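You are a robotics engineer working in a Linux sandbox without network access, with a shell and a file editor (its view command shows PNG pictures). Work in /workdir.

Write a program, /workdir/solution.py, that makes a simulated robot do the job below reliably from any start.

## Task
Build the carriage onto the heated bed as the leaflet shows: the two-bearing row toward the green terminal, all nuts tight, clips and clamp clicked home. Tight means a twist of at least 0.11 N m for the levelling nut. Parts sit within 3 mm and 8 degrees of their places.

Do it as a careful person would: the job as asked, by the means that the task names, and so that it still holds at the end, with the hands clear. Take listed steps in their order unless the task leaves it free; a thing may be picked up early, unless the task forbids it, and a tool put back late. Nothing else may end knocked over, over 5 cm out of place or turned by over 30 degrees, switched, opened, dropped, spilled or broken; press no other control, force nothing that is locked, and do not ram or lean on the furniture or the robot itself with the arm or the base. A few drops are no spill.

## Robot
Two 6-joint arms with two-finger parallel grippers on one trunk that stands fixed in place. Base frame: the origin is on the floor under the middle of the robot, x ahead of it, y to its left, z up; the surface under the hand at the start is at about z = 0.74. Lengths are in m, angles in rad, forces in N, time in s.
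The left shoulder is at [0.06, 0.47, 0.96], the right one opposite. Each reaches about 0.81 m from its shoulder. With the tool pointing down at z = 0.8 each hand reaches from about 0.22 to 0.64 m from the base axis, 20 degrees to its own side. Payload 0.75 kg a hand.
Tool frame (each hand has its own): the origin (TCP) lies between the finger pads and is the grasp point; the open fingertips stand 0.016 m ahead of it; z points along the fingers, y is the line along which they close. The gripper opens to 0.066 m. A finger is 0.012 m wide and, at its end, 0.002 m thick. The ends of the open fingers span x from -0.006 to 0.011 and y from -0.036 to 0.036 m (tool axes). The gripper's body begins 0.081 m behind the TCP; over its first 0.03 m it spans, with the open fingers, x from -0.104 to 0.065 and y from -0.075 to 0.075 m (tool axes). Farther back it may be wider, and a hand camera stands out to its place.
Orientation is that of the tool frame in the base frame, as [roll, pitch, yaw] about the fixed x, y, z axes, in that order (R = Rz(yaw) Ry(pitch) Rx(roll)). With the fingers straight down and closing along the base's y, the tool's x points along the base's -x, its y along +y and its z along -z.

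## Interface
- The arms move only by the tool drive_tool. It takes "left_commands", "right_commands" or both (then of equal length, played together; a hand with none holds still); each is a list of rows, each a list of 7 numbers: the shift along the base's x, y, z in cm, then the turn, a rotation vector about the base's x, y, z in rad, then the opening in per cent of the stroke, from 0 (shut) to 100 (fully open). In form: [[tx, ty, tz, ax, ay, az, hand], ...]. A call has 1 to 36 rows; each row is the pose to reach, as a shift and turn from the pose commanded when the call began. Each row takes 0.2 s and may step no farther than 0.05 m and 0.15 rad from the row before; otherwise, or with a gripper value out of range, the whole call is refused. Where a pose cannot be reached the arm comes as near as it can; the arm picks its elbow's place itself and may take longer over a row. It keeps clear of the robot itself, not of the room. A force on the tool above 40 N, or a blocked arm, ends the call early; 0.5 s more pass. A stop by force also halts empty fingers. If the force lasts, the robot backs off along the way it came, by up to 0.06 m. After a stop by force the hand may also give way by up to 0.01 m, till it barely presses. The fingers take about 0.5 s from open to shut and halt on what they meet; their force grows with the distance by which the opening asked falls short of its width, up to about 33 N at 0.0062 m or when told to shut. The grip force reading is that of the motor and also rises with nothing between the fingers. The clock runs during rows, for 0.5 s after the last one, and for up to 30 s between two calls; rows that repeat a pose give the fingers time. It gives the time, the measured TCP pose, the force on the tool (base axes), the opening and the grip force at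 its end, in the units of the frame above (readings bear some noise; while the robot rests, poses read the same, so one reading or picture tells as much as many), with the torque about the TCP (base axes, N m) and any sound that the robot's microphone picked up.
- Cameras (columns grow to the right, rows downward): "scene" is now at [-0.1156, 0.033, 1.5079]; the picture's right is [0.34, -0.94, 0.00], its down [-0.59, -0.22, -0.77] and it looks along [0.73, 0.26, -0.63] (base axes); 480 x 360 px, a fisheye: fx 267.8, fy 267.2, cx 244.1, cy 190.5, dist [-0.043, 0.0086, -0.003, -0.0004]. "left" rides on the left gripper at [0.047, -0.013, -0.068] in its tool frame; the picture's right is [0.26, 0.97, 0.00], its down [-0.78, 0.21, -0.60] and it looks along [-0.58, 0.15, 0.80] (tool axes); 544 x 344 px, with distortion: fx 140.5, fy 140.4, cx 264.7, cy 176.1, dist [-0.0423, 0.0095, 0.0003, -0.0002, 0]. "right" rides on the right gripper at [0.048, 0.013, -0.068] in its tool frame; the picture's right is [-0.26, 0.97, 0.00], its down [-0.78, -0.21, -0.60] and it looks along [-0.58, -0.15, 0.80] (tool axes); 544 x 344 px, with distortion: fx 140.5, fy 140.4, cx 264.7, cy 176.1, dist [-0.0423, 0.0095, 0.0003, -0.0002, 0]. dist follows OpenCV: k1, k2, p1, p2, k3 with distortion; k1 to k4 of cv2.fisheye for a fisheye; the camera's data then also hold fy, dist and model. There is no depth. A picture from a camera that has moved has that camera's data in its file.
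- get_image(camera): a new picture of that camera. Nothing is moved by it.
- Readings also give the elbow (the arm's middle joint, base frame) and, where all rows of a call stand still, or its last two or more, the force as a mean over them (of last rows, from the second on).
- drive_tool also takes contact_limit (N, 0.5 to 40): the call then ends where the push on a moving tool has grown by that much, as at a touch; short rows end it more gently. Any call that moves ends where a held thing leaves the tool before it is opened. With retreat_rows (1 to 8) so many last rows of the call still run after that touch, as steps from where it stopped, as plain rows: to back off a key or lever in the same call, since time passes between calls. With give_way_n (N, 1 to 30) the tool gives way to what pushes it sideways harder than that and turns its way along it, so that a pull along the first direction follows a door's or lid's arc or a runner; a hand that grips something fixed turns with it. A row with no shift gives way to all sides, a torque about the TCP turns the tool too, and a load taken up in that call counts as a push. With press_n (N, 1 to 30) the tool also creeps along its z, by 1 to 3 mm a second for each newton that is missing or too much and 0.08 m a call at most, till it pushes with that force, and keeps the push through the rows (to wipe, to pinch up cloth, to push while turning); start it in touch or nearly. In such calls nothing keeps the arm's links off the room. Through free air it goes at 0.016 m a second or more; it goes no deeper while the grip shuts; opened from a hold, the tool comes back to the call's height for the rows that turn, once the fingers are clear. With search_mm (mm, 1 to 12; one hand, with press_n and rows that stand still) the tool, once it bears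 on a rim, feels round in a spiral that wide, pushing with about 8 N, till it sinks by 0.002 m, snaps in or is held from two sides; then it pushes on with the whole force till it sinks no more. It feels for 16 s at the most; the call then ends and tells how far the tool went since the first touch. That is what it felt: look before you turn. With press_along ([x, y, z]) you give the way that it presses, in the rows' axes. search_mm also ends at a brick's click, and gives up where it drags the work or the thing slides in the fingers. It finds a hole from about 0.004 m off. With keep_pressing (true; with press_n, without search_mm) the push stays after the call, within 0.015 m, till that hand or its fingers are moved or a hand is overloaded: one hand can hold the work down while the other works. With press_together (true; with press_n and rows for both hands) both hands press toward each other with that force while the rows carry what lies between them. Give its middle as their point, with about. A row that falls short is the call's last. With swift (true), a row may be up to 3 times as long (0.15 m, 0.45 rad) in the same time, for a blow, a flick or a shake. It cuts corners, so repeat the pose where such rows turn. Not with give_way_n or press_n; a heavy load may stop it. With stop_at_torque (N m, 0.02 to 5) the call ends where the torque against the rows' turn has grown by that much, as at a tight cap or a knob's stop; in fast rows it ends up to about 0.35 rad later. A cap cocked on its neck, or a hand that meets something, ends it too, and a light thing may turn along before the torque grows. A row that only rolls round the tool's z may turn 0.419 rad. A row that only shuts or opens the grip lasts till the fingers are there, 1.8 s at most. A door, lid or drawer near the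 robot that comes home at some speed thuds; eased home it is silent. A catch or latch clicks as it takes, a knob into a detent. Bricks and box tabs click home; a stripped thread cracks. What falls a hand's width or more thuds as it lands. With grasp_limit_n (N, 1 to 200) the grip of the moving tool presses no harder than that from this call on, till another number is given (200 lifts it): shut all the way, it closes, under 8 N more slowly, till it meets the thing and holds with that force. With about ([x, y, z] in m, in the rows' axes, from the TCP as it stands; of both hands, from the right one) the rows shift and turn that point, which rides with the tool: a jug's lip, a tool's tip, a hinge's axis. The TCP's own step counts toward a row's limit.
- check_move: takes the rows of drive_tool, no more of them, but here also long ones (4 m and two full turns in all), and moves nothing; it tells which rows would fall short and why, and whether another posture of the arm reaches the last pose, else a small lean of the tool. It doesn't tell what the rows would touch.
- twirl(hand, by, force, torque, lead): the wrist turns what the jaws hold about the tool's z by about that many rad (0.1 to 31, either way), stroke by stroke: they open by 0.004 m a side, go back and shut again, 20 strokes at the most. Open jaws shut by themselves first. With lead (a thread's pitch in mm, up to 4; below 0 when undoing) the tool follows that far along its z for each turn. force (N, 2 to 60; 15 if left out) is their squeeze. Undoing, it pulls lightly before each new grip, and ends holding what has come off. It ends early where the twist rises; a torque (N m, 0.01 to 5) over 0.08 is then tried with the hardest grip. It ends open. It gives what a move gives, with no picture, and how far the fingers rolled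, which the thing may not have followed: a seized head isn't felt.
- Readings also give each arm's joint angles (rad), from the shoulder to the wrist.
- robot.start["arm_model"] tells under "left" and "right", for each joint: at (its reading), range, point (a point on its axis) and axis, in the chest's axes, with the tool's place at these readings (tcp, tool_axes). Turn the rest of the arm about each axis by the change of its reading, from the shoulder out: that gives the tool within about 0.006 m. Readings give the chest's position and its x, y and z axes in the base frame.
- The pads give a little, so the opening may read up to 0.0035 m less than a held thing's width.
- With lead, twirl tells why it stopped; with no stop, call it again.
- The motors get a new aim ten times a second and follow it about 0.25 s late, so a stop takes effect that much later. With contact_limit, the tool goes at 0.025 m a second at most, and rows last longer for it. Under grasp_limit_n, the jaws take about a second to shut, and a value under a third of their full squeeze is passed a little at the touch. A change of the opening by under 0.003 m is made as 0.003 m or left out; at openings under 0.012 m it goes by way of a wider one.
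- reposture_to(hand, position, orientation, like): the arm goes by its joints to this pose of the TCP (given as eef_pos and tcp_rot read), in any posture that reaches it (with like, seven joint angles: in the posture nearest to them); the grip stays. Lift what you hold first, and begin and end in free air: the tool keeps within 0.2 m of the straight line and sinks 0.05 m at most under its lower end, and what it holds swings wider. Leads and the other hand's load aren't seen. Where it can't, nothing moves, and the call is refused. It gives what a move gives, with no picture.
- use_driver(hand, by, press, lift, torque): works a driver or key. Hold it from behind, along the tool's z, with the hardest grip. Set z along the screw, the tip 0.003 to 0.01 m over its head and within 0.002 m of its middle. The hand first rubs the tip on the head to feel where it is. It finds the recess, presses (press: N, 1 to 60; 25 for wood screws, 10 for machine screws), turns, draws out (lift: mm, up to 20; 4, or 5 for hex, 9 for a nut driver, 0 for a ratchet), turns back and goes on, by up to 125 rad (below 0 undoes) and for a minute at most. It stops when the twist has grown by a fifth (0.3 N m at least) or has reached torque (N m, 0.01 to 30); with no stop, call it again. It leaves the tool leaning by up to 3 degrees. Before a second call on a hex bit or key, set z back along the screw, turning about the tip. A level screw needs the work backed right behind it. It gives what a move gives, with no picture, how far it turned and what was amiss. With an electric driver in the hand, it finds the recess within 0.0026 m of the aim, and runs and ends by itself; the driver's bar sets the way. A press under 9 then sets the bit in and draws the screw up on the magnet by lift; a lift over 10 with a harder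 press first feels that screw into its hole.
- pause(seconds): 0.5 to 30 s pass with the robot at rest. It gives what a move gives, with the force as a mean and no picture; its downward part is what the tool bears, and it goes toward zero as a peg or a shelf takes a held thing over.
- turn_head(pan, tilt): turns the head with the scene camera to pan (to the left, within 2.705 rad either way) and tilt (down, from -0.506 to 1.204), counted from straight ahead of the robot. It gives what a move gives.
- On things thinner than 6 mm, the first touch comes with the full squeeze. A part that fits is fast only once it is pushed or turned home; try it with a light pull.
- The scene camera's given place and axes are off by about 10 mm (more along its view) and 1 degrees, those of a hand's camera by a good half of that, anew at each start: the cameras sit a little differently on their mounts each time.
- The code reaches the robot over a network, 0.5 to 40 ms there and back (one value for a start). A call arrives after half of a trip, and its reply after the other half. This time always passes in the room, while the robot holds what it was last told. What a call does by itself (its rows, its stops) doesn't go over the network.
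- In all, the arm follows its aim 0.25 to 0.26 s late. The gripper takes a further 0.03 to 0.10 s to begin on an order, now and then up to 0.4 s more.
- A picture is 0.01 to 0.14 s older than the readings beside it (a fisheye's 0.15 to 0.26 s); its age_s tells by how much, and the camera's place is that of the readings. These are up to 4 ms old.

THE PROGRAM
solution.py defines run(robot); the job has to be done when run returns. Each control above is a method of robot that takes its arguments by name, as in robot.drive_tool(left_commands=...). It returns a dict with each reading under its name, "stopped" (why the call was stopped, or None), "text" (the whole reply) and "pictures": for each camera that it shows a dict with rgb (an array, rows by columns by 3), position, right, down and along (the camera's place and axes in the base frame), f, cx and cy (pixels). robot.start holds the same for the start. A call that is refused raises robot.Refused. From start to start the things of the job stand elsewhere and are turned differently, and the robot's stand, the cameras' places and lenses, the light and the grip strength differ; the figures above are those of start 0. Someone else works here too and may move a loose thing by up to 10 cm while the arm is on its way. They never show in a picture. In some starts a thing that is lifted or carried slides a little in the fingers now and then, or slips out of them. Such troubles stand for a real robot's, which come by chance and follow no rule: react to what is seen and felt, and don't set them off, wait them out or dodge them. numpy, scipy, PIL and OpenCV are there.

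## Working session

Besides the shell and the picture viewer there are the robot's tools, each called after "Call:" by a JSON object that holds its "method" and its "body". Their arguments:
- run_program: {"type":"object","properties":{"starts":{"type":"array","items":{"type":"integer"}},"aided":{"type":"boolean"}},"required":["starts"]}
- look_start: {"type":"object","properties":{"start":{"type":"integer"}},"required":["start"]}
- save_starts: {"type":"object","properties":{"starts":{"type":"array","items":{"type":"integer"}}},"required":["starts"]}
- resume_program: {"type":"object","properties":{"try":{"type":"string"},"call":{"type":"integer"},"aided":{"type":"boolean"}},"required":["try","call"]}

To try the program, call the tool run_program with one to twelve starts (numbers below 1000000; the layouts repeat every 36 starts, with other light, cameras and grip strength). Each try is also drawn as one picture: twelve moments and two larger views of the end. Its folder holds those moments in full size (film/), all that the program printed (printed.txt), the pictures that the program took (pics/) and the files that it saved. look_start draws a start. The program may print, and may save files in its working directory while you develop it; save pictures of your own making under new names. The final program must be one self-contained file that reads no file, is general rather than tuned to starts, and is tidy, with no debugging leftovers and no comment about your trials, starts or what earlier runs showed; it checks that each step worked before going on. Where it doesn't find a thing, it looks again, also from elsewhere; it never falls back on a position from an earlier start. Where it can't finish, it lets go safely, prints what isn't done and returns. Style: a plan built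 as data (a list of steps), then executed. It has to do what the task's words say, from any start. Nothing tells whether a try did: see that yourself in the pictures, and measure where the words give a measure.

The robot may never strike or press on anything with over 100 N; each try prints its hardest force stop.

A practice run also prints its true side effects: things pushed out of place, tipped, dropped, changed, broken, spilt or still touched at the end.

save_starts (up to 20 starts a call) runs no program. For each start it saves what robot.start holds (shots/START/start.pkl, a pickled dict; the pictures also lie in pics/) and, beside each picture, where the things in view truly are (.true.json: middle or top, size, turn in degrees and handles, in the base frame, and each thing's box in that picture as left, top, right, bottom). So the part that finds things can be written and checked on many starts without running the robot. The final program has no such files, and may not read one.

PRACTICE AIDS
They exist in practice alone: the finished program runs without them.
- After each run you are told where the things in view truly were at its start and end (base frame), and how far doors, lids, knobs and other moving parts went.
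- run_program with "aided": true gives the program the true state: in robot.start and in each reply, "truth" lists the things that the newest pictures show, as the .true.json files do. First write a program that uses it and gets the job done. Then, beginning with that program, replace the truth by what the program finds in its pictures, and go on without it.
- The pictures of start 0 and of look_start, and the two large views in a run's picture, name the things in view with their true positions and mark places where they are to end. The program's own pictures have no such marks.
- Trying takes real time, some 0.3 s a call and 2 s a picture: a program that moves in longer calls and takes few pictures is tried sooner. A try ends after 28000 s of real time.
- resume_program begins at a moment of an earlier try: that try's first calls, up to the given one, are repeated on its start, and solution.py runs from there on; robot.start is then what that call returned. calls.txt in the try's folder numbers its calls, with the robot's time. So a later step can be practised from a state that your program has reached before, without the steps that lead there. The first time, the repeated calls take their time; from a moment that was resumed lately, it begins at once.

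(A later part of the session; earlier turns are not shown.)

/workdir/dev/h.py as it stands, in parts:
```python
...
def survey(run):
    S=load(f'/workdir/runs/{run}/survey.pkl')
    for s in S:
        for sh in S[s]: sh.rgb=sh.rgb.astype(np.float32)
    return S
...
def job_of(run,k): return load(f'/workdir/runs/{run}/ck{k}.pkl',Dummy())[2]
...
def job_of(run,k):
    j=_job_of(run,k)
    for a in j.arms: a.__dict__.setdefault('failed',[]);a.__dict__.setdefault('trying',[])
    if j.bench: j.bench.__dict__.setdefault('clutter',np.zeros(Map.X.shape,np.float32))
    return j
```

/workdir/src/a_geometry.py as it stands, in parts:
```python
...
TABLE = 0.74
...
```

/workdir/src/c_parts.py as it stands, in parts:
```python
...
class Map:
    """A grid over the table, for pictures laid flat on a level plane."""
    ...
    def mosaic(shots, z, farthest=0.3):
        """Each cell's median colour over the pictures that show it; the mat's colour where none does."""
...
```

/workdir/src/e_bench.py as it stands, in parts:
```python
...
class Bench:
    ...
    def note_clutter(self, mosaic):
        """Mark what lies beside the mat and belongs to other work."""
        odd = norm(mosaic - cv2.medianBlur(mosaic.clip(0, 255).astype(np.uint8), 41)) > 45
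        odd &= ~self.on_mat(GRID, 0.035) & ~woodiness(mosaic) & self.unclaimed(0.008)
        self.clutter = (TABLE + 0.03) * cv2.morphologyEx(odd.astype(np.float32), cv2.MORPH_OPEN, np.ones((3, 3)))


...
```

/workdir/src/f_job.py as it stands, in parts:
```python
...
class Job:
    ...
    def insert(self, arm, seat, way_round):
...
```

```bash
cd /workdir; sed -n 1,300p src/f_job.py
```

```text
# ---------------------------------------------------------------- the work

# For the left arm, mirrored for the right: x, y, z, the camera's heading, the lean and its heading.
VIEWS = [(0.36, 0.3, 0.87, 0.8, 0, 0), (0.38, 0.2, 0.86, 0, 0, 0), (0.40, 0.2, 0.86, 0, -0.4, 0),
         (0.40, 0.15, 0.86, 1.5, 0.4, 1.5), (0.40, 0.15, 0.86, 1.5, 0.5, -1.5), (0.38, 0.05, 0.86, 1.3, 0, 0),
         (0.38, 0.05, 0.86, 0, 0, 0), (0.5, 0, 0.86, 0.6, 0.55, -0.8), (0.5, 0, 0.86, -0.8, 0.55, -0.8),
         (0.56, 0.05, 0.86, -2, 0.6, -0.7), (0.45, 0.2, 0.86, -3, 0, 0), (0.38, 0.2, 0.86, -1.5, 0, 0)]
FRINGE = [(0.1, -0.1, 0), (0.25, -0.1, 0), (0.37, -0.09, 0), (0.44, 0.04, 0), (0.1, 0.6, 0), (0.28, 0.6, 0)]
SURE = 0.92                                                  # a fit that needs no second look
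PLATE_FALLS = (0, 0.0078, 0.0258, -0.0142)                   # its rest, its seat, the screws' tips, the table
NUT_OPENING, NUT_STROKE = 0.056, 2.85
NUT_FREE_TURN = 34.3                                         # rad that a nut runs at least before it bears
NUT_SNUG, NUT_TIGHT = 0.19, 0.27                             # N m as read, the wrist's own friction included


class Search:
    """Chooses where to try a part next, from where it has come down in vain."""

    SPOTS = np.array([[x, y, 0] for x, y in product(np.arange(-12, 13) * 0.0004, repeat=2)])

    def __init__(self):
        self.odds, self.slips = np.exp(-0.5 * (norm(self.SPOTS) / 0.0013) ** 2), [np.zeros(3)]

    def aim(self):
        return self.SPOTS[np.argmax(self.odds)] - np.mean(self.slips, 0)

    def missed(self, aimed, reached):
        reached = reached * [1, 1, 0]
        self.odds *= 1 - 0.9 * np.exp(-0.5 * (norm(self.SPOTS - reached) / 0.0008) ** 2)
        self.slips.append(np.clip(reached - aimed, -0.003, 0.003))


class Job:
    def __init__(self, robot):
        self.robot, self.bench = robot, None
        self.arms = [Arm(robot, side) for side in ("right", "left")]

    # ------------------------------------------------------------ looking

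    def park(self, arm):
        rest = tool_pose((0.25, 0.38 * arm.sign, 0.99), 0)
        if arm.adrift or norm(arm.pose.p - rest.p) > 0.03:
            arm.travel(rest)
            arm.anchor()

    def use(self, arm):
        for other in self.arms:
            if other is not arm or arm.adrift:
                self.park(other)
        return arm

    def look(self, arm):
        return arm.look(self.bench.mat)

    def tour(self, arm, mat):
        """Pictures of the arm's half of the table."""
        low, high = mat.p[1] + 0.03, mat.p[1] + MAT_SIZE[1] - 0.03
        poses = [tool_pose((x, np.clip(arm.sign * y, low, high), z), arm.sign * yaw, lean, arm.sign * toward)
                 for x, y, z, yaw, lean, toward in VIEWS]
        for x, inset, yaw in ((0.3, 0.15, -0.2), (0.31, 0.03, 0), (0.18, 0.03, 0.3), (0.05, 0.03, 0)):
            point = mat @ [x, MAT_SIZE[1] / 2 + arm.sign * (MAT_SIZE[1] / 2 - inset), 0.125]
            leaning = (tool_pose(point, arm.sign * yaw, lean, arm.outward(point)) for lean in (0, 0.2, 0.4, 0.6))
            poses += [pose for pose in leaning if arm.slack(pose) > 0.2][:1]
        self.use(arm).opening, shots = STROKE, []
        for pose in poses:
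            arm.travel(pose, rest=1)
            shots.append(arm.look(mat))
        self.park(arm)
        return shots

    def view(self, point, sides):
        """Pictures of a point from nearby, from that many sides."""
        relief, views, shots = Relief(self.bench, self.bench.solids()), [], []
        for arm, yaw, lean in product(self.arms, np.arange(12) * np.pi / 6, (0, 0.3, 0.6, 0.8)):
            pose = tool_pose(point, yaw, lean, arm.outward(point)) @ Pose((0.04, 0, -0.09 / np.cos(lean)))
            views.append((arm.strain(pose) + relief.crowding(pose, fingers(STROKE)) + 0.5 * lean, yaw, arm, pose))
        views = sorted((view for view in views if view[0] < 2), key=lambda view: view[0])
        while views and len(shots) < sides:
            _, yaw, arm, pose = views[0]
            self.use(arm).opening = STROKE
            arm.travel(pose, rest=1)
            shots.append(self.look(arm))
            views = [view for view in views if abs(wrap(view[1] - yaw)) > 1]
        return shots

    def spot_mat(self):
        for pan, tilt in ((0, 0.9), (0.3, 0.8), (-0.3, 0.8)):
            self.robot.turn_head(pan=pan, tilt=tilt)
            mat = find_mat(Shot(self.robot.get_image(camera="scene")["pictures"]["scene"]))
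            if mat:
                return mat
        raise Trouble("the mat is not in sight")

    def survey(self):
        """Free the hands, look over the table and take stock; the first time, gauge the arms on the mat's lines."""
        self.clear_hands()
        mat = self.bench.mat if self.bench else self.spot_mat()
        shots = {arm.side: self.tour(arm, mat) for arm in self.arms}
        if not self.bench:
            mat, share = calibrate([arm.rig for arm in self.arms], shots, mat)
            say("mat", mat.p, mat.yaw, share)  #D
            if share < 0.6:
                raise Trouble("the arms could not be gauged on the mat")
            self.bench = Bench(mat)
            self.robot.keep("survey", shots)  #D
        shots = sum(shots.values(), [])
        self.find_boards(shots)
        self.find_mounted(shots)
        self.find_loose(shots)

    def find_board(self, board, shots, last, tops=(0,)):
        """A board's pose: where it was last, or else wherever it shows, at one of these heights over its usual one."""
        fits = [board.fit(shots, last, leeway(0.005, 0, 0, 0.05))] if last else []
        for top in board.top + np.array(tops):
            if any(share > 0.55 for _, share in fits):
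                break
            guess = board.locate(Map.mosaic(shots, top)[0], self.bench.on_mat(GRID, 0.02))
            fits += [board.fit(shots, flat(*guess.p[:2], guess.yaw, top), leeway(0.01, 0, 0, 0.1))] if guess else []
        pose, share = max(fits, key=lambda fit: fit[1], default=(None, 0))
        if pose and share < 0.55 and len(tops) > 1:
            pose, share = board.fit(shots, pose, leeway(0.01, 0.01, 0.2, 0.1), (16, 9, 5, 3, 2))
        say("board", board.name, [round(f, 2) for _, f in fits], round(share, 2), pose and mm(pose.p), pose and self.robot.off(board, pose.p))  #D
        if share < 0.3:
            raise Trouble(f"the {board.name} is not in sight")
        return pose

    def find_boards(self, shots):
        bench = self.bench
        bench.rack = self.find_board(RACK, shots, bench.rack)
        if bench.mounted(PLATE):
            covered = [shot.covered(part.body for part in bench.mounted(NUT)) for shot in shots]
            seated = bench.plate.pose.p[2] - PLATE.top
            return bench.shift_base(PLATE, self.find_board(PLATE, covered, bench.plate.pose, [seated]))
        plate = self.find_board(PLATE, shots, bench.plate and bench.plate.pose, PLATE_FALLS if bench.rest else [0])
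        covered = [shot.covered(plate @ points for points in PLATE_SLABS) for shot in shots]
        bed = self.find_board(BED, covered, bench.bed)
        bench.plate, bench.rest, bench.bed = Part(PLATE, plate), bench.rest or plate, bench.bed or bed
        bench.shift_base(BED, bed)
        off = bench.seat(PLATE, 0).inv() @ plate
        if norm(off.p) < 0.004 and abs(off.yaw) < 0.05:
            bench.plate.seat = 0

    def find_mounted(self, shots):
        """See which seats are taken, as far as they are not built over."""
        bench, known = self.bench, {(part.kind, part.seat): part for part in self.bench.mounted()}
        built_over = {SPACER: range(4) if bench.plate.seat == 0 else (),
                      BEARING: [part.seat for part in bench.mounted(CLIP)]}
        bench.parts = [bench.plate]
        for kind in KINDS if bench.plate.seat == 0 else [SPACER]:
            for seat in range(kind.count):
                part, pose = known.get((kind, seat)), bench.seat(kind, seat)
                near = clearest(shots, pose.p, 0.7 * kind.radius, 4)
                if near and seat not in built_over.get(kind, ()):
                    found, fit = kind.fit(near, pose, leeway(0.003, 0.002, 0, 0))
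                    if part or fit > 0.6: say("stock seat", kind.name, seat, round(fit, 2), mm(found.p - pose.p))  #D
                    there = fit > 0.72 and norm((found.p - pose.p)[:2]) < 0.005 and found.p[2] < pose.p[2] + 0.004
                    part = (part or Part(kind, pose, seat)) if there else None
                bench.parts += [part] if part else []

    def find_loose(self, shots):
        """Find the parts that are not mounted: on the mat as they usually lie, then farther afield and any way up."""
        bench, floor = self.bench, np.maximum(heights_of(self.bench.slabs()), TABLE)
        in_rack = [BEARING.fit(clearest(shots, pose.p, 0.015, 4), pose, leeway(0.002, 0, 0, 0))
                   for pose in (bench.rack @ seat for seat in RACK_SEATS)]
        say("stock rack", [round(f, 2) for _, f in in_rack])  #D
        bench.parts += [Part(BEARING, pose) for pose, fit in best_first(in_rack)[:bench.missing(BEARING)] if fit > 0.6]
        x, y, _ = np.moveaxis(bench.mat.inv() @ GRID, 2, 0)
        for thorough in (False, True):
            if not any(map(bench.missing, KINDS)):
                break
            shots = shots + [shot for spot in FRINGE * thorough for shot in self.view(bench.mat @ spot, 1)]
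            mosaic = Map.mosaic(shots, floor + 0.01)[0]
            region = (x > -0.04) & ((x < 0.39) | (x < 0.55) & (blurred(woodiness(mosaic), 10) > 0.3))
            region &= np.abs(y - MAT_SIZE[1] / 2) < MAT_SIZE[1] / 2 + (0.2 if thorough else 0.045)
            for kind in filter(bench.missing, KINDS):
                where = region & bench.unclaimed() & ((room_around(bench.slabs()) > 0.004) | (kind is not BEARING))
                found = find_parts(kind, shots, mosaic, floor, where, kind.rests if thorough else kind.rests[:1])
                say("stock", kind.name, bench.missing(kind), [(round(f, 2), *mm(p.p)[:2], self.robot.off(kind, p.p)) for p, f in found if f > 0.6])  #D
                for pose, fit in found[:bench.missing(kind) + 3]:
                    if thorough and bench.missing(kind) and fit < SURE:
                        spot = np.r_[pose.p[:2], at(floor, pose.p)]
                        pose, fit = recognise(kind, self.view(spot, 2), spot, kind.rests)
                        say("stock close", kind.name, round(fit, 2), mm(pose.p), self.robot.off(kind, pose.p))  #D
                    likely = SURE if not thorough else 0.75 if kind is BEARING else 0.87
                    if bench.missing(kind) and fit > likely and at(bench.unclaimed(-0.005), pose.p):
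                        bench.parts.append(Part(kind, pose))
            bench.note_clutter(mosaic)

    def inspect(self, part):
        """Tell the clamp's socket from its slot by close looks at both."""
        relief, shots = Relief(self.bench, self.bench.solids()), []
        along = np.arctan2(part.pose.R[1, 2], part.pose.R[0, 2])
        for yaw in (along, along + np.pi):
            poses = [tool_pose(part.pose.p + 0.03 * UP, yaw + aside, lean) @ Pose(-TIP)
                     for aside in (0, 0.5, -0.5) for lean in (0.7, 0.5, 0.25, 0, -0.3, -0.6)]
            cost, arm, pose = min(((arm.strain(pose) + relief.crowding(pose, fingers(0.05)) + 0.05 * (i % 6) + 0.2 * (i > 5), arm, pose)
                                   for arm in self.arms for i, pose in enumerate(poses)), key=lambda option: option[0])
            if cost < np.inf:
                self.use(arm).opening = 0.05
                arm.travel(pose, rest=1)
                shots.append(self.look(arm))
        ways = [part.pose, part.pose @ Pose(R=rot_y(np.pi))]
        fits = [[CLAMP.fit([shot], pose, sliding(CLAMP, pose))[1] for shot in shots] for pose in ways]
        say("inspect", np.round(fits, 4).tolist(), [self.robot.askew(CLAMP, pose) for pose in ways])  #D
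        if np.max(fits, initial=0) < 0.8:
            raise Trouble("the clamp is no longer where it was")
        part.pose, part.inspected = ways[np.argmin(np.log(1.001 - np.array(fits)).sum(1))], True

    def check_hold(self, arm):
        """See where the part sits in the fingers."""
        kind, tool = arm.load.kind, arm.pose
        motions = np.array([np.r_[0.003 * np.cross(tool.R[:, 1], UP), 0, 0, 0], np.r_[0.002 * tool.R[:, 1], 0, 0, 0],
                            np.r_[0.0012 * UP, 0, 0, 0]])
        motions = leeway(0.002, 0.001, 0.02, 0.02) if kind is PLATE else motions
        pose, fit = kind.fit([self.look(arm)], tool @ arm.hold, motions)
        say(f"  [{self.robot.n}] hold", kind.name, round(fit, 2), mm(pose.p - (tool @ arm.hold).p), "w", arm.width, self.robot.off(kind, pose.p))  #D
        if arm.width < 0.002 or fit < 0.4 and kind is not BEARING:
            raise Trouble(f"the {kind.name} is not in the fingers as it should be")
        if kind is not BEARING:
            arm.hold = tool.inv() @ pose

    def check_base(self, arm):
        """See where the mounted plate or else the bed is, rolling the hand round until enough of its edges show."""
        bench, shots, start = self.bench, [], arm.joints
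        board, last = bench.top_board()
        covers = [part.body for part in bench.mounted() if part.pose.p[2] > last.p[2] and part.kind is not PLATE]
        for roll in (0, 1.2, 2.4):
            if roll:
                arm.follow([start - np.sign(start[5]) * roll * ROLL], rest=1)
            load = [arm.pose @ arm.hold @ arm.load.kind.points] if arm.load else []
            shots.append(self.look(arm).covered(covers + load))
            if board.shown(shots, last).min() >= 8 and board.shown(shots, last).sum() >= 22:
                break
        if roll:
            arm.follow([start])
        pose, share = board.fit(shots, last, leeway(0.003, 0, 0, 0.02), (6, 4, 3, 2))
        if share < 0.55:
            pose, share = max((pose, share), board.fit(shots, last, leeway(0.01, 0, 0, 0.1), (16, 9, 5, 3, 2)),
                              key=lambda fit: fit[1])
        say(f"  [{self.robot.n}] base", board.name, roll, board.shown(shots, last), round(share, 2), mm(pose.p - last.p), np.degrees(wrap(pose.yaw - last.yaw)).round(2), self.robot.off(board, pose.p))  #D
        if share < 0.35:
            raise Trouble(f"the {board.name} is no longer where it was")
        bench.shift_base(board, pose)

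    # ------------------------------------------------------------ taking and setting down

    def take(self, part, move):
        self.grasp(part, move)
        move.arm.move(move.arm.pose.raised(0.02), above(move.arm.pose), step=0.015)

    def grasp(self, part, move):
        if move.arm is None:
            raise Trouble(f"no way was found to take a {part.kind.name}")
        arm, kind, hold = self.use(move.arm), part.kind, move.pick.inv() @ part.pose
        say(f"[{self.robot.n}] take", kind.name, arm.side, mm(part.pose.p), round(move.cost, 2), "leans", lean_of(move.pick), lean_of(move.place))  #D
        arm.opening = move.grasp.opening
        arm.travel(move.pick.raised(0.06))
        arm.rehearse(move.pick.raised(0.045))
        shot = self.look(arm)
        pose, fit = kind.fit([shot], part.pose, leeway(0.004, 0, 0, 0.03) if kind is PLATE else sliding(kind, part.pose))
        say(f"  [{self.robot.n}] hover", round(fit, 2), mm(pose.p - part.pose.p), self.robot.off(kind, pose.p))  #D
        if kind is BEARING and norm(self.bench.rack.p - part.pose.p) < 0.05:
            rack, fit = RACK.fit([shot], self.bench.rack, leeway(0.003, 0, 0, 0.03), (6, 4, 3, 2))
            pose = min((rack @ seat for seat in RACK_SEATS), key=lambda seat: norm(seat.p - part.pose.p))
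            say("    rack", round(fit, 2), mm(pose.p - part.pose.p), self.robot.off(kind, pose.p))  #D
        if fit < (0.4 if kind in (PLATE, BEARING) else 0.8):
            raise Trouble(f"a {kind.name} is no longer where it was")
        part.pose, goal = pose, pose @ hold.inv()
        if not arm.come_down(goal, 0.024, 0.002):
            raise Trouble(f"the fingers did not get down beside a {kind.name}")
        if kind is PLATE:
            arm.lower(goal.raised(-0.005))
            show(arm, goal, "touch")  #D
        if abs(arm.grip(0, FITTINGS[kind].force) - move.grasp.width) > 0.004:
            show(arm, goal, "bad grip")  #D
            raise Trouble(f"the grip on a {kind.name} failed")
        x, _, z = arm.pose.inv() @ pose.p
        arm.load, arm.hold, arm.trying = part, Pose((x, hold.p[1], z), hold.R), []

    def let_go(self, arm):
        arm.grip(min(STROKE, arm.width + NARROW))
        arm.load, arm.trying = None, []
        arm.follow(arm.route(arm.pose, arm.pose.raised(0.012), 0.006)
                   + arm.route(arm.pose.raised(0.012), arm.pose.raised(0.045), 0.02), rest=1)

    def set_down(self, arm, pose):
        part, goal = arm.load, pose @ arm.hold.inv()
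        arm.trying = [goal]
        arm.travel(goal.raised(0.03))
        arm.rehearse(goal.raised(0.012))
        arm.dip(goal, 0.008)
        show(arm, goal, "set down")  #D
        part.pose, part.moves = pose.shifted((arm.pose.p - goal.p) * [1, 1, 0]), part.moves + 1
        self.let_go(arm)

    def shift(self, part, move):
        """Take a part and set it down elsewhere."""
        before = part.pose
        self.take(part, move)
        self.set_down(move.arm, move.place @ move.pick.inv() @ before)
```

```bash
cd /workdir; sed -n 300,600p src/f_job.py; cat dev/harness.py; cat dev/t_sv.py
```

```text
        self.set_down(move.arm, move.place @ move.pick.inv() @ before)

    # ------------------------------------------------------------ the bed

    def draw_bed(self):
        """Clear a way and draw the bed to where its nuts can be turned from above."""
        bench = self.bench
        for _ in range(3):
            if screw_reach(bench.bed).max() < UPRIGHT_REACH + (0.012 if bench.mounted() else 0.003):
                return
            haul, planned = plan_haul(self.arms, bench), bench.bed
            say("haul", mm(haul.path[-1].p), np.degrees(haul.path[-1].yaw).round(), [lean_of(g[0]) for g in haul.tools])  #D
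            for part in in_the_way(bench, haul.path):
                picks = ways_to_take(self.arms, bench, part)
                self.shift(part, plan_set_down(self.arms, bench, part, picks, keep_free=reserved(haul.path)))
            self.lead_bed(haul, planned)
        raise Trouble("the bed did not come within reach")

    def lead_bed(self, haul, planned):
        starts = []
        for arm, grasp, tools in zip(self.arms, haul.grasps, haul.tools):
            arm.opening = grasp.width + 0.016
            arm.travel(above(tools[0]).shifted([0, 0.09 * arm.sign, 0.02]))
        for arm, tools in zip(self.arms, haul.tools):
            arm.move(above(tools[0]), rest=1)
            self.check_base(arm)
            starts.append(self.bench.bed @ planned.inv() @ tools[0])
            arm.rehearse(starts[-1].raised(0.03))
            if not arm.come_down(starts[-1], 0.018, 0.003):
                raise Trouble("the fingers did not get down beside a screw of the bed")
        for arm, grasp in zip(self.arms, haul.grasps):
            if not -0.0028 < arm.grip(0, 15) - grasp.width < 0.004:
                raise Trouble("the grip on a screw of the bed failed")
        paths = {arm: [arm.joints_for(a.toward(b, share)) + arm.bias for a, b in zip([start] + tools[1:], tools[1:]) for share in (0.5, 1)]
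                 for arm, start, tools in zip(self.arms, starts, haul.tools)}
        for _ in range(2):
            aims = {arm: arm.aims(paths[arm]) for arm in self.arms}
            count = max(map(len, aims.values()))
            drive(self.robot, {arm: rows + rows[-1:] * (count - len(rows)) for arm, rows in aims.items()})
            for arm, tools in zip(self.arms, haul.tools): show(arm, tools[-1], "hauled")  #D
            paths = {arm: [paths[arm][-1] + arm.joints_for(tools[-1]) - arm.joints] for arm, tools in zip(self.arms, haul.tools)}
        for arm in self.arms:
            arm.relax()
            arm.grip(arm.width + 0.012)
        self.bench.shift_base(BED, haul.path[-1])
        shots = []
        for arm in self.arms:
            arm.move(above(arm.pose), rest=1)
            shots.append(self.look(arm))
        board, pose = self.bench.top_board()
        self.bench.shift_base(board, self.find_board(board, shots, pose, [pose.p[2] - board.top]))
        for arm in self.arms:
            arm.move(arm.pose.shifted([0, 0.09 * arm.sign, 0.02]))

    # ------------------------------------------------------------ mounting

    def mount(self, kind, count):
        """Go on until that many parts of a kind are mounted."""
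        bench = self.bench
        for part in bench.mounted(kind):
            if FITTINGS[kind].clicks and not part.tight:
                self.press_again(part)
        for _ in range(8):
            if len(bench.mounted(kind)) >= count:
                return
            for part in bench.loose(kind) if kind is CLAMP else []:
                if not part.inspected:
                    self.inspect(part)
            part, move, seat = plan_mounting(self.arms, bench, kind)
            if seat is None:
                self.shift(part, move)
                continue
            way_round = bench.seat(kind, seat).inv() @ move.place @ move.pick.inv() @ part.pose
            if kind is PLATE:
                self.use(move.arm).travel(above(move.place), rest=1)
                self.check_base(move.arm)
            self.take(part, move)
            self.insert(move.arm, seat, way_round)
        raise Trouble(f"no {kind.name} came to lie so that it could be mounted")

    def insert(self, arm, seat, way_round):
        bench, part = self.bench, arm.load
        kind, fitting = part.kind, FITTINGS[part.kind]

        def tool(height):
            return (bench.seat(kind, seat) @ way_round).raised(height) @ arm.hold.inv()

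        def height():
            return (arm.pose @ arm.hold).p[2] - bench.seat(kind, seat).p[2]

        def sinks(offset):
            """Go down step by step for as long as the part follows."""
            arm.dip(tool(fitting.rim - 0.006).shifted(offset), 0.010)
            reached = arm.pose.p - tool(0).p
            say(f"  [{self.robot.n}] tap", mm(offset)[:2], "h", mm(height()), "xy", mm(reached)[:2], "F", (arm.force[2] - unloaded).round(1), self.robot.gap(kind, seat))  #D
            if norm((reached - offset)[:2]) > 0.008:
                raise Trouble(f"the hand is held off the seat of a {kind.name}")
            search.missed(offset, reached)
            if height() > fitting.rim - 0.003:
                return False
            for level in fitting.levels:
                arm.lower(tool(level).shifted(offset))
                say(f"  [{self.robot.n}] low h", mm(height()), "F", (arm.force[2] - unloaded).round(1), self.robot.gap(kind, seat))  #D
                if height() > level + 0.0045:
                    return False
            return not fitting.clicks or self.press_home(arm, unloaded)

        search, arm.trying = Search(), [tool(0)]
        for tap in range(24):
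            if tap % 8 == 0:
                arm.travel(above(tool(fitting.rim + 0.03)), rest=1, step=0.02 if kind is PLATE else 0.03)
                if kind is not PLATE:
                    self.check_base(arm)
                self.check_hold(arm)
                arm.rehearse(tool(fitting.rim + 0.008), 2)
                unloaded = arm.force[2]
            if sinks(search.aim()):
                break
            if height() < fitting.rim - 0.003:
                arm.move(tool(fitting.rim + 0.008), step=0.006)
        else:
            raise Trouble(f"a {kind.name} did not go onto its seat")
        part.pose, part.seat, part.tight = bench.seat(kind, seat), seat, fitting.clicks
        self.let_go(arm)
        self.check_seated(part, self.look(arm))

    def press_home(self, arm, unloaded):
        """Press harder step by step until the part clicks; gives whether it did."""
        arm.sounds = ""
        for _ in range(10):
            if arm.sounds or arm.force[2] - unloaded > 28 or norm(arm.force) > 33:
                break
            arm.press(4)
            say(f"  [{self.robot.n}] press F", (arm.force[2] - unloaded).round(1), mm(arm.pose.p), arm.sounds)  #D
        arm.relax()
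        return max(map(arm.sounds.rfind, ("snap", "click"))) > arm.sounds.rfind("pop")

    def press_again(self, part):
        """Make sure of a part that sits on its seat but was not heard to click."""
        ways = ways_to_mount(self.arms, self.bench, part.kind, part.pose)
        move = cheapest(part.kind, ways, ways)
        self.grasp(part, move)
        self.press_home(move.arm, move.arm.force[2])
        part.tight = True
        self.let_go(move.arm)

    def check_seated(self, part, shot):
        kind = part.kind
        pose, fit = kind.fit([shot], part.pose, leeway(0.003, 0.001, 0, 0.02) if kind is PLATE else leeway(0.004, 0, 0, 0))
        say(f"  [{self.robot.n}] seated", kind.name, round(fit, 2), mm(pose.p - part.pose.p), self.robot.gap(kind, part.seat))  #D
        if fit < (0.4 if kind is PLATE else 0.65) or norm(pose.p - part.pose.p) > 0.004:
            part.seat = None if kind is PLATE else part.seat
            raise Trouble(f"a {kind.name} does not sit on its seat")
        if kind is PLATE:
            part.pose = pose

    # ------------------------------------------------------------ tightening

    def tighten(self, seat):
        """Turn a nut down stroke by stroke, until the twist at the wrist shows that it is tight."""
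        bench = self.bench
        nut = next(part for part in bench.mounted(NUT) if part.seat == seat)
        if nut.tight:
            return
        arm = self.use(min(self.arms, key=lambda arm: norm((nut.pose.p - SHOULDER[arm.side])[:2])))

        def tool():
            point = bench.seat(NUT, seat).p + 0.011 * UP
            for lean in (0, 0.025, 0.05, 0.075):
                pose = tool_pose(point, arm.outward(point), lean)
                if arm.slack(pose.raised(0.05)) > 0.06:
                    return arm.rig.tool(arm.joints_for(pose) * (1 - ROLL) - NUT_STROKE * ROLL)
            raise Trouble("a nut is out of reach")

        arm.opening = NUT_OPENING
        arm.travel(tool().raised(0.045), rest=1)
        self.check_base(arm)
        bench.reseat()
        arm.rehearse(tool().raised(0.026))
        for stroke in range(12):
            pose, fit = NUT.fit([self.look(arm)], nut.pose, sliding(NUT, nut.pose))
            if fit < 0.7:
                raise Trouble("a nut is no longer where it was")
            bench.shift_base(BED, bench.bed.shifted(pose.p - nut.pose.p))
            if norm(arm.pose.p - tool().p) > 0.004:
                if not arm.come_down(tool(), 0.018, 0.0022):
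                    raise Trouble("the fingers did not get down beside a nut")
                arm.relax(0.3)
            show(arm, tool(), f"stroke {stroke} fit {fit:.2f}")  #D
            if abs(arm.grip(0) - 0.038) > 0.003:
                raise Trouble("the grip on a nut failed")
            self.turn_nut(arm, nut)
            bench.reseat()
            if nut.tight:
                return self.let_go(arm)
            arm.grip(NUT_OPENING)
            arm.roll(-NUT_STROKE)
        raise Trouble("a nut did not come tight")

    def turn_nut(self, arm, nut):
        """One stroke: in one go while the nut surely runs free, else in steps that end once it is tight."""
        twists = [0.0]
        while arm.aim[5] < NUT_STROKE - 0.01 and not nut.tight:
            step = 0.15 if twists[-1] > NUT_SNUG else 0.4 if nut.stiff else max(0.4, NUT_FREE_TURN - nut.turned)
            angle = min(NUT_STROKE, arm.aim[5] + step)
            nut.turned, nut.stiff = nut.turned + angle - arm.aim[5], True
            arm.roll(angle, **({"stop_at_torque": 0.25} if step > 1 else {}))
            nut.stiff = step < 1 or arm.twist > NUT_SNUG
            say(f"  [{self.robot.n}] turned {nut.turned:.1f} twist {arm.twist:.2f}", arm.width, self.robot.gap(NUT, nut.seat), self.robot.near("bed", np.zeros(3))["yaw"] if self.robot.truth else "")  #D
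            if arm.width < 0.034:
                raise Trouble("a nut slipped from the fingers")
            twists.append(arm.twist)
            nut.tight = len(twists) > 2 and (min(twists[-2:]) > NUT_TIGHT or min(twists[-7:]) > NUT_SNUG)

    # ------------------------------------------------------------ finishing, and starting afresh after trouble

    def finish(self):
        """Look the carriage over and take the hands away."""
        self.find_mounted(self.view(self.bench.plate.pose.p, 4))
        self.clear_hands()
        for kind in filter(self.bench.missing, KINDS):
            raise Trouble(f"a {kind.name} is missing from the carriage")

    def clear_hands(self):
        """Let go of what is mounted, put back what is not, and take the arms away."""
        for arm in self.arms:
            arm.failed, arm.trying = arm.failed + arm.trying, []
            if arm.load and (arm.width < 0.002 or arm.load.seat is not None):
                arm.load = None
            if arm.opening == 0:
                arm.relax()
            if arm.opening == 0 and not arm.load:
                self.let_go(arm)
            if arm.pose.p[2] < TRAVEL - 0.01:
                arm.move(above(arm.pose), step=0.015)
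        for arm in self.arms:
            arm.adrift = True
            self.park(arm)
        for arm in self.arms:
            if arm.load:
                self.set_down(arm, arm.load.pose)
                self.park(arm)


PLAN = [("look over the table", Job.survey),
        ("draw the bed within reach", Job.draw_bed),
        *[(f"put on spacer {n}", Job.mount, SPACER, n) for n in (1, 2, 3, 4)],
        ("put on the plate", Job.mount, PLATE, 1),
        *[(f"put on nut {n}", Job.mount, NUT, n) for n in (1, 2, 3, 4)],
        *[(f"tighten nut {seat + 1}", Job.tighten, seat) for seat in (0, 2, 1, 3)],
        *[(f"lay in bearing {n}", Job.mount, BEARING, n) for n in (1, 2, 3)],
        *[(f"click home clip {n}", Job.mount, CLIP, n) for n in (1, 2, 3)],
        ("click home the belt clamp", Job.mount, CLAMP, 1),
        ("check the carriage", Job.finish)]
ATTEMPTS = 5


def run(robot):
    """Work through the plan. After any trouble it is taken from the top: steps whose work still holds pass at once."""
    robot = Rec(robot)  #D
    job, failures, number = robot.restored() or Job(robot), Counter(), robot.first  #D
    #F job, failures, number = Job(robot), Counter(), 0
    while number < len(PLAN) and max(failures.values(), default=0) < ATTEMPTS:
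        title, action, *details = PLAN[number]
        robot.checkpoint(job, number, title)  #D
        if number >= robot.last: return robot.save()  #D
        try:
            action(job, *details)
            number += 1
        except Exception as trouble:
            print(f"{title}: {trouble}")
            if not isinstance(trouble, Trouble): say(traceback.format_exc())  #D
            say(f"TROUBLE [{robot.n}] {title}: {trouble}")  #D
            if robot.strict: return robot.save()  #D
            failures[number] += 1
            number = 0
    if number == len(PLAN):
        print("The carriage is built.")
        return robot.save()  #D
        #F return
    try:
        job.clear_hands()
    except Exception as trouble:
        print(f"The hands could not be taken away: {trouble}")
    print("Not done:", "; ".join(step[0] for step in PLAN[max(failures):]))
    robot.save()  #D
# ---- development harness
import pickle, time, os, io, base64, traceback
np.set_printoptions(precision=4, suppress=True, linewidth=200, legacy='1.25')
def say(*a):
    with open('say.txt','a') as f: print(*a,file=f)
def mm(v): return (np.array(v)*1000).round(1)
def lean_of(T): return round(float(np.arccos(min(1,-T.R[2,2]))*np.sign(-T.R[2,0])),2)
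def show(arm,goal,tag=''):
    P=arm.pose; say(f'  [{arm.robot.n}] {tag} {arm.side[0]} miss',mm(goal.p-P.p),np.degrees(norm(vector_of(goal.R@P.R.T))).round(1),'F',arm.force,'w',arm.width)
def _make(name): return object.__new__(globals()[name])
def _tuple(name,v): return globals()[name](*v)
SINGLE=['SPACER','NUT','BEARING','CLIP','CLAMP','BED','PLATE','RACK']
CLASSES=['Pose','Arm','Job','Bench','Part','Calibration','Shot']
def freeze(o):
    class P(pickle.Pickler):
        def persistent_id(s,x):
            if type(x).__name__=='Rec': return 'robot'
            for n in SINGLE+CLASSES+['_make']:
                if x is globals()[n]: return n
        def reducer_override(s,x):
            if type(x).__name__ in CLASSES:
                d=dict(x.__dict__)
                if type(x).__name__=='Shot':
                    d['rgb']=x.rgb.astype(np.float16);d.pop('ridges',None)
                return _make,(type(x).__name__,),d
            return NotImplemented
    b=io.BytesIO();P(b).dump(o);return b.getvalue()
def thaw(b,robot=None):
    class U(pickle.Unpickler):
        def persistent_load(s,n): return robot if n=='robot' else globals()[n]
    return U(io.BytesIO(b)).load()
NAMES={'spacer':'spacer','nut':'nut','bearing':'linear bearing','clip':'clip','clamp':'clamp','bed':'bed','plate':'plate','rack':'zzz'}
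REC=[]
class Rec:
    def __init__(s, robot):
        REC.append(s)
        s.r=robot; s.start=robot.start; s.Refused=robot.Refused; s.log=[]; s.n=0; s.truth=robot.start.get('truth') or []; s.t0=time.time()
        s.first=0; s.last=OPT.get('last',99); s.strict=OPT.get('strict',0); s.job=None; s.clock=0
    def __getattr__(s, name):
        if name.startswith('__'): raise AttributeError(name)
        def call(**kw):
            r=getattr(s.r,name)(**kw); s.n+=1
            if r.get('truth'): s.truth=r['truth']
            s.clock=r.get('clock',s.clock)
            if name=='get_image' and s.job and s.job.bench and kw['camera']!='scene':
                arm=[a for a in s.job.arms if a.side==kw['camera']][0]
                s.log.append((s.n,kw['camera'],arm.joints,arm.width,r['pictures'][kw['camera']],r.get('truth')))
            return r
        return call
    def restored(s):
        if not CK: return None
        s.n,s.first,job=thaw(base64.b64decode(CK),s)
        for a in job.arms: a.take(s.start); a.__dict__.setdefault('adrift',False); a.__dict__.setdefault('failed',[]); a.__dict__.setdefault('trying',[])
        for p in job.bench.parts: p.__dict__.setdefault('turned',0.0);p.__dict__.setdefault('stiff',False)
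        job.bench.__dict__.setdefault('clutter',np.zeros(Map.X.shape,np.float32))
        return job
    def checkpoint(s,job,number,title):
        if number<=s.__dict__.get('top',-1): return
        s.top=number; s.job=job; open(f'ck{number}.pkl','wb').write(freeze((s.n,number,job))); say(f'== {number} {title} call {s.n} t {s.clock:.0f} real {time.time()-s.t0:.0f}'); s.flush()
    def keep(s,name,o): open(name+'.pkl','wb').write(freeze(o))
    def flush(s):
        with open('looks.pkl','ab') as f:
            for l in s.log: pickle.dump(l,f)
        s.log=[]
    def save(s):
        s.flush(); say(f'END call {s.n} t {s.clock:.0f} real {time.time()-s.t0:.0f}')
    def near(s,name,p):
        t=[t for t in s.truth if t['name'].endswith(NAMES[name])]
        return min(t,key=lambda t:norm(np.array(t['centre'])-p)) if t else None
    def off(s,kind,p):
        t=s.near(kind.name,p)
        return '' if not t else 'T'+str(((np.array(t['centre'])-p)*1000).round().astype(int))+(f"t{t['tilt']}" if t['tilt'] else '')
    def askew(s,kind,pose):
        t=s.near(kind.name,pose.p)
        return None if not t else round(float(np.degrees(wrap(np.arctan2(-pose.R[1,2],-pose.R[0,2])-np.radians(t['yaw']+90)))))
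    def gap(s,kind,seat):
        b=s.near('bed',np.zeros(3))
        if not b: return ''
        f=FITTINGS[kind];S=flat(*b['centre'][:2],np.radians(b['yaw']),BED.top+(0.022 if f.base is PLATE else 0))@f.seats[seat]
        t=s.near(kind.name,S.p)
        return '' if not t else 'G'+str(((np.array(t['centre'])-S.p)*1000).round().astype(int))+f" t{t['tilt']} y{t['yaw']:.0f}"

_run=run
def run(robot):
    try: _run(robot)
    except Exception:
        say(traceback.format_exc()); print('CRASH',traceback.format_exc().splitlines()[-1])
        if REC: REC[-1].save()
"""offline: survey's stock on recorded tours.  args: run[:ck:lo:hi]"""
import sys;sys.path.insert(0,'/workdir/dev')
from h import *
import time
for a in sys.argv[1:]:
    run,*r=a.split(':');t0=time.time()
    job=job_of(run,int(r[0]) if r else 1);L=[]
    G['say']=lambda *x:L.append(' '.join(map(str,x)))
    if r: S=list(looks(run,job,int(r[1]),int(r[2])).values())
    else: S=sum(survey(run).values(),[]);job.bench=Bench(job.bench.mat)
    n=[0];Job.view=lambda s,p,k:(n.__setitem__(0,n[0]+1),S if k>1 else [])[1]
    job.find_boards(S);job.find_mounted(S);job.find_loose(S);b=job.bench
    print(a,'views',n[0],'missing',[k.name for k in KINDS if b.missing(k)],'mounted',len(b.mounted()),'clutter',int((b.clutter>0).sum()),f'{time.time()-t0:.0f}s',flush=True)
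    if os.environ.get('V') or n[0]: print('\n'.join(l[:170] for l in L if os.environ.get('V') or l.startswith('stock') and 'seat' not in l))
```

```bash
cd /workdir; ls shots | tr '\n' ' '; echo; ls runs | tr '\n' ' '; echo; ls dev; cat dev/h.py; cat dev/dry.py
```

```text
0 1 10 11 12 13 14 15 16 17 18 19 2 20 21 22 23 24 25 26 27 28 29 3 30 31 32 33 34 35 4 5 6 7 8 9 
002_start1 004_start0 005_start0 006_start11 006_start7 007_start7 008_start7 009_start7 010_start7 011_start0 011_start7 012_start0 013_start7 014_start0 014_start1 014_start10 014_start13 014_start20 014_start7 015_start7 016_start0 016_start7 017_start7 018_start7 019_start7 020_start7 021_start7 022_start7 023_start7 024_start7 025_start7 026_start7 027_start7 028_start7 029_start7 030_start7 031_start0 031_start1 031_start10 031_start11 031_start13 031_start7 032_start0 032_start1 032_start10 032_start11 032_start13 032_start7 033_start0 033_start10 033_start13 033_start2 033_start3 033_start4 033_start5 033_start7 034_start4 035_start4 036_start4 037_start4 038_start4 039_start0 039_start1 039_start10 039_start13 039_start2 039_start3 039_start30 039_start5 039_start6 039_start7 040_start0 041_start6 042_start6 043_start6 044_start1 044_start13 044_start2 044_start3 044_start5 044_start7 044_start8 044_start9 
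ba005.pkl
base.py
cache.py
cam.py
ck.py
dry.py
e1.py
e10.py
e11.py
e12.py
e13.py
e14.py
e15.py
e16.py
e17.py
e2.py
e3.py
e4.py
e5.py
e6.py
e7.py
e8.py
e9.py
ed.py
fake.py
gridba.py
h.py
harness.py
kfit.py
lay2.py
lg
m.py
mont.py
ortho.py
poses.pkl
st.py
t_30.py
t_b.py
t_b2.py
t_b3.py
t_base.py
t_c.py
t_c13.py
t_cal.py
t_cm.py
t_k2.py
t_k3.py
t_m.py
t_mos.py
t_p.py
t_plan.py
t_q.py
t_q2.py
t_q3.py
t_q4.py
t_s.py
t_s2.py
t_stock.py
t_sv.py
t_sync.py
t_v.py
vis.py
x.py
x1.py
x2.py
x3.py
x4.py
x5.py
x6.py
"""load sources + harness for offline work"""
import sys,os;sys.path.insert(0,'/workdir/dev')
import m
G=m.__dict__;G['OPT']={};G['CK']=None;exec(open('/workdir/dev/harness.py').read(),G)
G['say']=print
globals().update({k:v for k,v in G.items() if not k.startswith('__')})
sys.path.insert(0,'/workdir');import tl,json
def load(f,robot=None):
    o=thaw(open(f,'rb').read(),robot)
    return o
def survey(run):
    S=load(f'/workdir/runs/{run}/survey.pkl')
    for s in S:
        for sh in S[s]: sh.rgb=sh.rgb.astype(np.float32)
    return S
class Dummy(Rec):
    def __init__(s,truth=()): s.truth=list(truth);s.n=0
def looks(run,job,lo=0,hi=1e9):
    out={}
    with open(f'/workdir/runs/{run}/looks.pkl','rb') as f:
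        while 1:
            try: n,side,q,w,pic,truth=pickle.load(f)
            except EOFError: break
            if not lo<=n<=hi: continue
            arm=[a for a in job.arms if a.side==side][0]
            sh=Shot(pic,arm.rig.camera(q),q);sh.tool=arm.rig.tool(q);sh.side=side;sh.truth=truth;sh.width=w
            for sg in(-1,1): sh.hide(sh.tool@finger(w,sg))
            sh.balance(job.bench.mat);out[n]=sh
    return out
def job_of(run,k): return load(f'/workdir/runs/{run}/ck{k}.pkl',Dummy())[2]
_job_of=job_of
def job_of(run,k):
    j=_job_of(run,k)
    for a in j.arms: a.__dict__.setdefault('failed',[]);a.__dict__.setdefault('trying',[])
    if j.bench: j.bench.__dict__.setdefault('clutter',np.zeros(Map.X.shape,np.float32))
    return j
"""kinematic dry run with perfect vision: catches programming errors and routes"""
import sys,os;sys.path.insert(0,'/workdir/dev')
from t_plan import *
import m
G=m.__dict__;G['OPT']={};G['CK']=None;exec(open('/workdir/dev/harness.py').read(),G)
class Fake:
    Refused=KeyError
    def __init__(s,st):
        s.start=pickle.load(open(f'/workdir/shots/{st}/start.pkl','rb'));s.rep=dict(s.start);s.rows=0
    def drive_tool(s,**kw):
        r=dict(s.rep,stopped=None,text='')
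        for a in s.job.arms:
            rows=kw.get(a.side+'_commands')
            if not rows: continue
            assert 1<=len(rows)<=36;prev=np.zeros(7);s.rows+=len(rows)+2.5;P0=forward(a.side,a.aim)
            for row in np.array(rows):
                assert norm(row[:3]-prev[:3])<=5,row
                v=vector_of(rot_of(row[3:6])@rot_of(prev[3:6]).T);P=Pose(P0.p+row[:3]/100,rot_of(row[3:6])@P0.R)
                assert norm(v)<=0.15 or (norm(v)<0.419 and norm(np.cross(v,P.R[:,2]))<1e-3),v
                prev=row;q=inverse(a.side,P);assert q is not None and (q>JOINT_LOW-0.03).all() and (q<JOINT_HIGH+0.03).all(),q
                for b in s.job.arms:
                    if b is not a and len(kw)<2 or b is not a and 'grasp_limit_n' in kw: s.gap=min(s.gap,gap_between(P,b.pose) if norm(P.p-b.pose.p)<0.35 else 1)
            q=q+sag(q)-a.play;T=forward(a.side,q);r[a.side+'_eef_pos']=T.p;r[a.side+'_tcp_rot']=Rotation.from_matrix(T.R).as_euler('xyz')
            r[a.side+'_width']=max(row[6]/100*0.066,s.w);r['heard']='snap' if a.load else ''
            r[a.side+'_ft_torque']=[0,0,0.1+0.3*(s.job.bench is not None and any(p.turned>38 and not p.tight for p in s.job.bench.parts))]
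        s.rep=r;return r
    def reposture_to(s,**k): return s.rep
    def turn_head(s,**k): return s.rep
    def get_image(s,camera): return s.start
for st in map(int,sys.argv[1:]):
    os.chdir('/workdir');arms,b=world(st);os.chdir('/tmp');open('say.txt','w');f=Fake(st);f.w=0.004;f.k=0;f.gap=1
    G['calibrate']=lambda *a:(b.mat,1);Kind.fit=Board.fit=lambda s,shots,pose,*a:(pose,0.99)
    def stock(s,shots): s.bench=b
    Job.take_stock=stock;Shot.balance=lambda *a:1;Shot.hide=lambda *a:1
    if not hasattr(Job,'i0'): Job.i0=Job.__init__;Job.t0=Job.take
    def init(s,r): Job.i0(s,r);f.job=s
    def take(s,p,mv):
        f.w=mv.grasp.width;Job.t0(s,p,mv)
    def lead(s,*a): f.w=0.004;Job.l0(s,*a)
    if not hasattr(Job,'l0'): Job.l0=Job.lead_bed;Job.g0=Job.tighten
    Job.__init__=init;Job.take=take;Job.lead_bed=lead;Job.tighten=lambda s,k:(setattr(f,'w',0.038),Job.g0(s,k));G['Rec'].keep=lambda *a:0;G['Rec'].flush=lambda *a:0;G['OPT']['strict']=1
    print(st,end=' ');run(f);print('   sim s',round(f.rows*0.2),'joint routes',open('say.txt').read().count('joint route'),'gap',round(f.gap,3),flush=True)
```

View /workdir/start0/pics/000_scene.png

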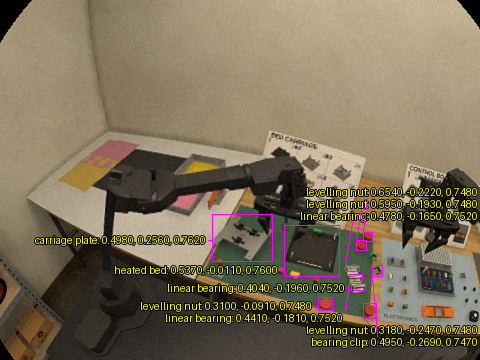

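```bash
cd /workdir; cat > dev/t_cl.py <<'E'
import sys;sys.path.insert(0,'/workdir/dev')
from h import *
ims=[]
for run in sys.argv[1:]:
    job=job_of(run,1);S=sum(survey(run).values(),[]);b=job.bench
    mos=Map.mosaic(S,TABLE+0.01)[0];b.note_clutter(mos)
    im=mos.clip(0,255).astype(np.uint8).copy();im2=im.copy();im2[b.clutter>0]=(255,0,255)
    ims.append(np.hstack([im[::-1,::-1],im2[::-1,::-1]]))
cv2.imwrite('/tmp/m.png',np.vstack(ims)[...,::-1])
E
python3 dev/t_cl.py 044_start2 039_start30 039_start10; cat dev/t_plan.py | head -40; cat lay.py | head -30; cat tl.py
```

```text
import sys,os;sys.path.insert(0,'/workdir/dev');sys.path.insert(0,'/workdir');os.chdir('/workdir')
from m import *
from tl import things
import time,builtins
def say(*a): print(*a) if os.environ.get("V") else None
import m;m.say=say
class R: pass
def world(st):
    r=R();r.start=pickle.load(open(f'shots/{st}/start.pkl','rb'));r.n=0
    arms=[Arm(r,s) for s in('right','left')]
    mat=find_mat(Shot(r.start['pictures']['scene']));b=Bench(mat);T=things(st);rng=np.random.default_rng(st)
    for t in T:
        x,y,_=t['centre'];a=np.radians(t['yaw']);n=t['name']
        if 'bed' in n:b.bed=flat(x,y,a,BED.top)
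        if 'plate' in n:b.plate=Part(PLATE,flat(x,y,a,PLATE.top));b.rest=b.plate.pose;b.parts.append(b.plate)
        for k,o in((SPACER,0),(NUT,0),(CLIP,np.pi),(CLAMP,0)):
            if n.endswith(k.name): b.parts.append(Part(k,flat(x,y,a+o)@k.rests[0]))
    B=[t for t in T if 'linear' in t['name']];b.rack=flat(*np.mean([t['centre'] for t in B],0)[:2],np.radians(B[0]['yaw']),RACK.top)
    b.parts+=[Part(BEARING,b.rack@s) for s in RACK_SEATS]
    for k in(SPACER,CLAMP,CLIP):
        while len(b.loose(k))<k.count:
            p=b.mat@[rng.uniform(0.02,0.3),rng.uniform(0.02,0.56),0]
            if at(room_around(b.solids()),p)>0.035: b.parts.append(Part(k,flat(*p[:2],rng.uniform(0,6.3))@k.rests[0]))
    return arms,b
def lean(T): return round(float(np.arccos(min(1,-T.R[2,2]))*np.sign(-T.R[2,0])),1)
def d(mv): return f'{mv.arm.side[0]}{mv.cost:.1f}({lean(mv.pick)},{lean(mv.place)})'
def do(part,mv): part.moves+=1;part.pose=mv.place@mv.pick.inv()@part.pose
if __name__=='__main__':
  for st in map(int,sys.argv[1:]):
    arms,b=world(st);t0=time.time();out=[str(st)]
    try:
        h=plan_haul(arms,b);g=h.path[-1];out.append(f'bed->{g.p[0]:.2f},{g.p[1]:.2f},d{np.degrees(wrap(g.yaw-b.bed.yaw)):.0f} r{screw_reach(g).max():.3f} {time.time()-t0:.0f}s')
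        for part in in_the_way(b,h.path):
            mv=plan_set_down(arms,b,part,ways_to_take(arms,b,part),keep_free=reserved(h.path))
            if mv.arm is None: raise Trouble('clear '+part.kind.name)
            do(part,mv);out.append(f'c{mv.cost-DETOUR:.1f}')
        b.bed=g
        for k in(SPACER,PLATE,NUT,BEARING,CLIP,CLAMP):
            n=0;out.append('|'+k.name[:4])
            while b.empty_seats(k):
from tl import things
import numpy as np, cv2, collections
S=700
def px(x,y): return (int((0.55-y)*S*0.6+0),int((0.8-x)*S*0.6))
col={'heated bed':(0,0,0),'carriage plate':(128,128,128),'silicone spacer':(0,128,255),'linear bearing':(255,0,0),'levelling nut':(0,0,255),'bearing clip':(160,160,0),'belt clamp':(0,200,220)}
tiles=[]
st=collections.defaultdict(list)
for s in range(36):
    im=np.full((260,440,3),255,np.uint8)
    cv2.line(im,px(0.2,0),px(0.8,0),(200,200,200))
    T=things(s)
    for t in T:
        st[t['name']].append(t['centre']+[t['yaw'],t['tilt']])
        c=t['centre'];a=np.radians(t['yaw']);sz=t['size']
        if t['tilt']==90:
            w,h=(sz[1],sz[2])
            if t['name']=='belt clamp': w,h=sz[0],sz[2]
        else: w,h=sz[0],sz[1]
        R=np.array([[np.cos(a),-np.sin(a)],[np.sin(a),np.cos(a)]])
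        P=[px(*(np.array(c[:2])+R@np.array([i*w/2,j*h/2]))) for i,j in [(1,1),(1,-1),(-1,-1),(-1,1)]]
        cv2.polylines(im,[np.array(P)],True,col[t['name']],1)
    cv2.putText(im,f'{s} n={len(T)}',(3,12),0,0.45,(0,0,0))
    cv2.rectangle(im,(0,0),(439,259),(0,0,0))
    tiles.append(im)
cv2.imwrite('/tmp/lay.png',np.vstack([np.hstack(tiles[i*4:i*4+4]) for i in range(6)]))
for k,v in st.items():
    v=np.array(v); print(k,len(v),v.min(0),v.max(0))
print([ (round(v[3])) for v in st['heated bed']])
print([ (round(v[3])) for v in st['carriage plate']])
print([ (round(v[3])) for v in st['linear bearing']][::3])
import json,sys,glob
def things(s):
    out={}
    for c in ['scene','left','right']:
        for t in json.load(open(f'shots/{s}/pics/000_{c}.true.json'))['things']:
            out[(t['name'],tuple(t['centre']))]=t
    return sorted(out.values(),key=lambda t:t['name'])
if __name__=='__main__':
    for s in sys.argv[1:]:
        print('start',s)
        for t in things(s):
            print('  ',{k:v for k,v in t.items() if k!='box'})
```

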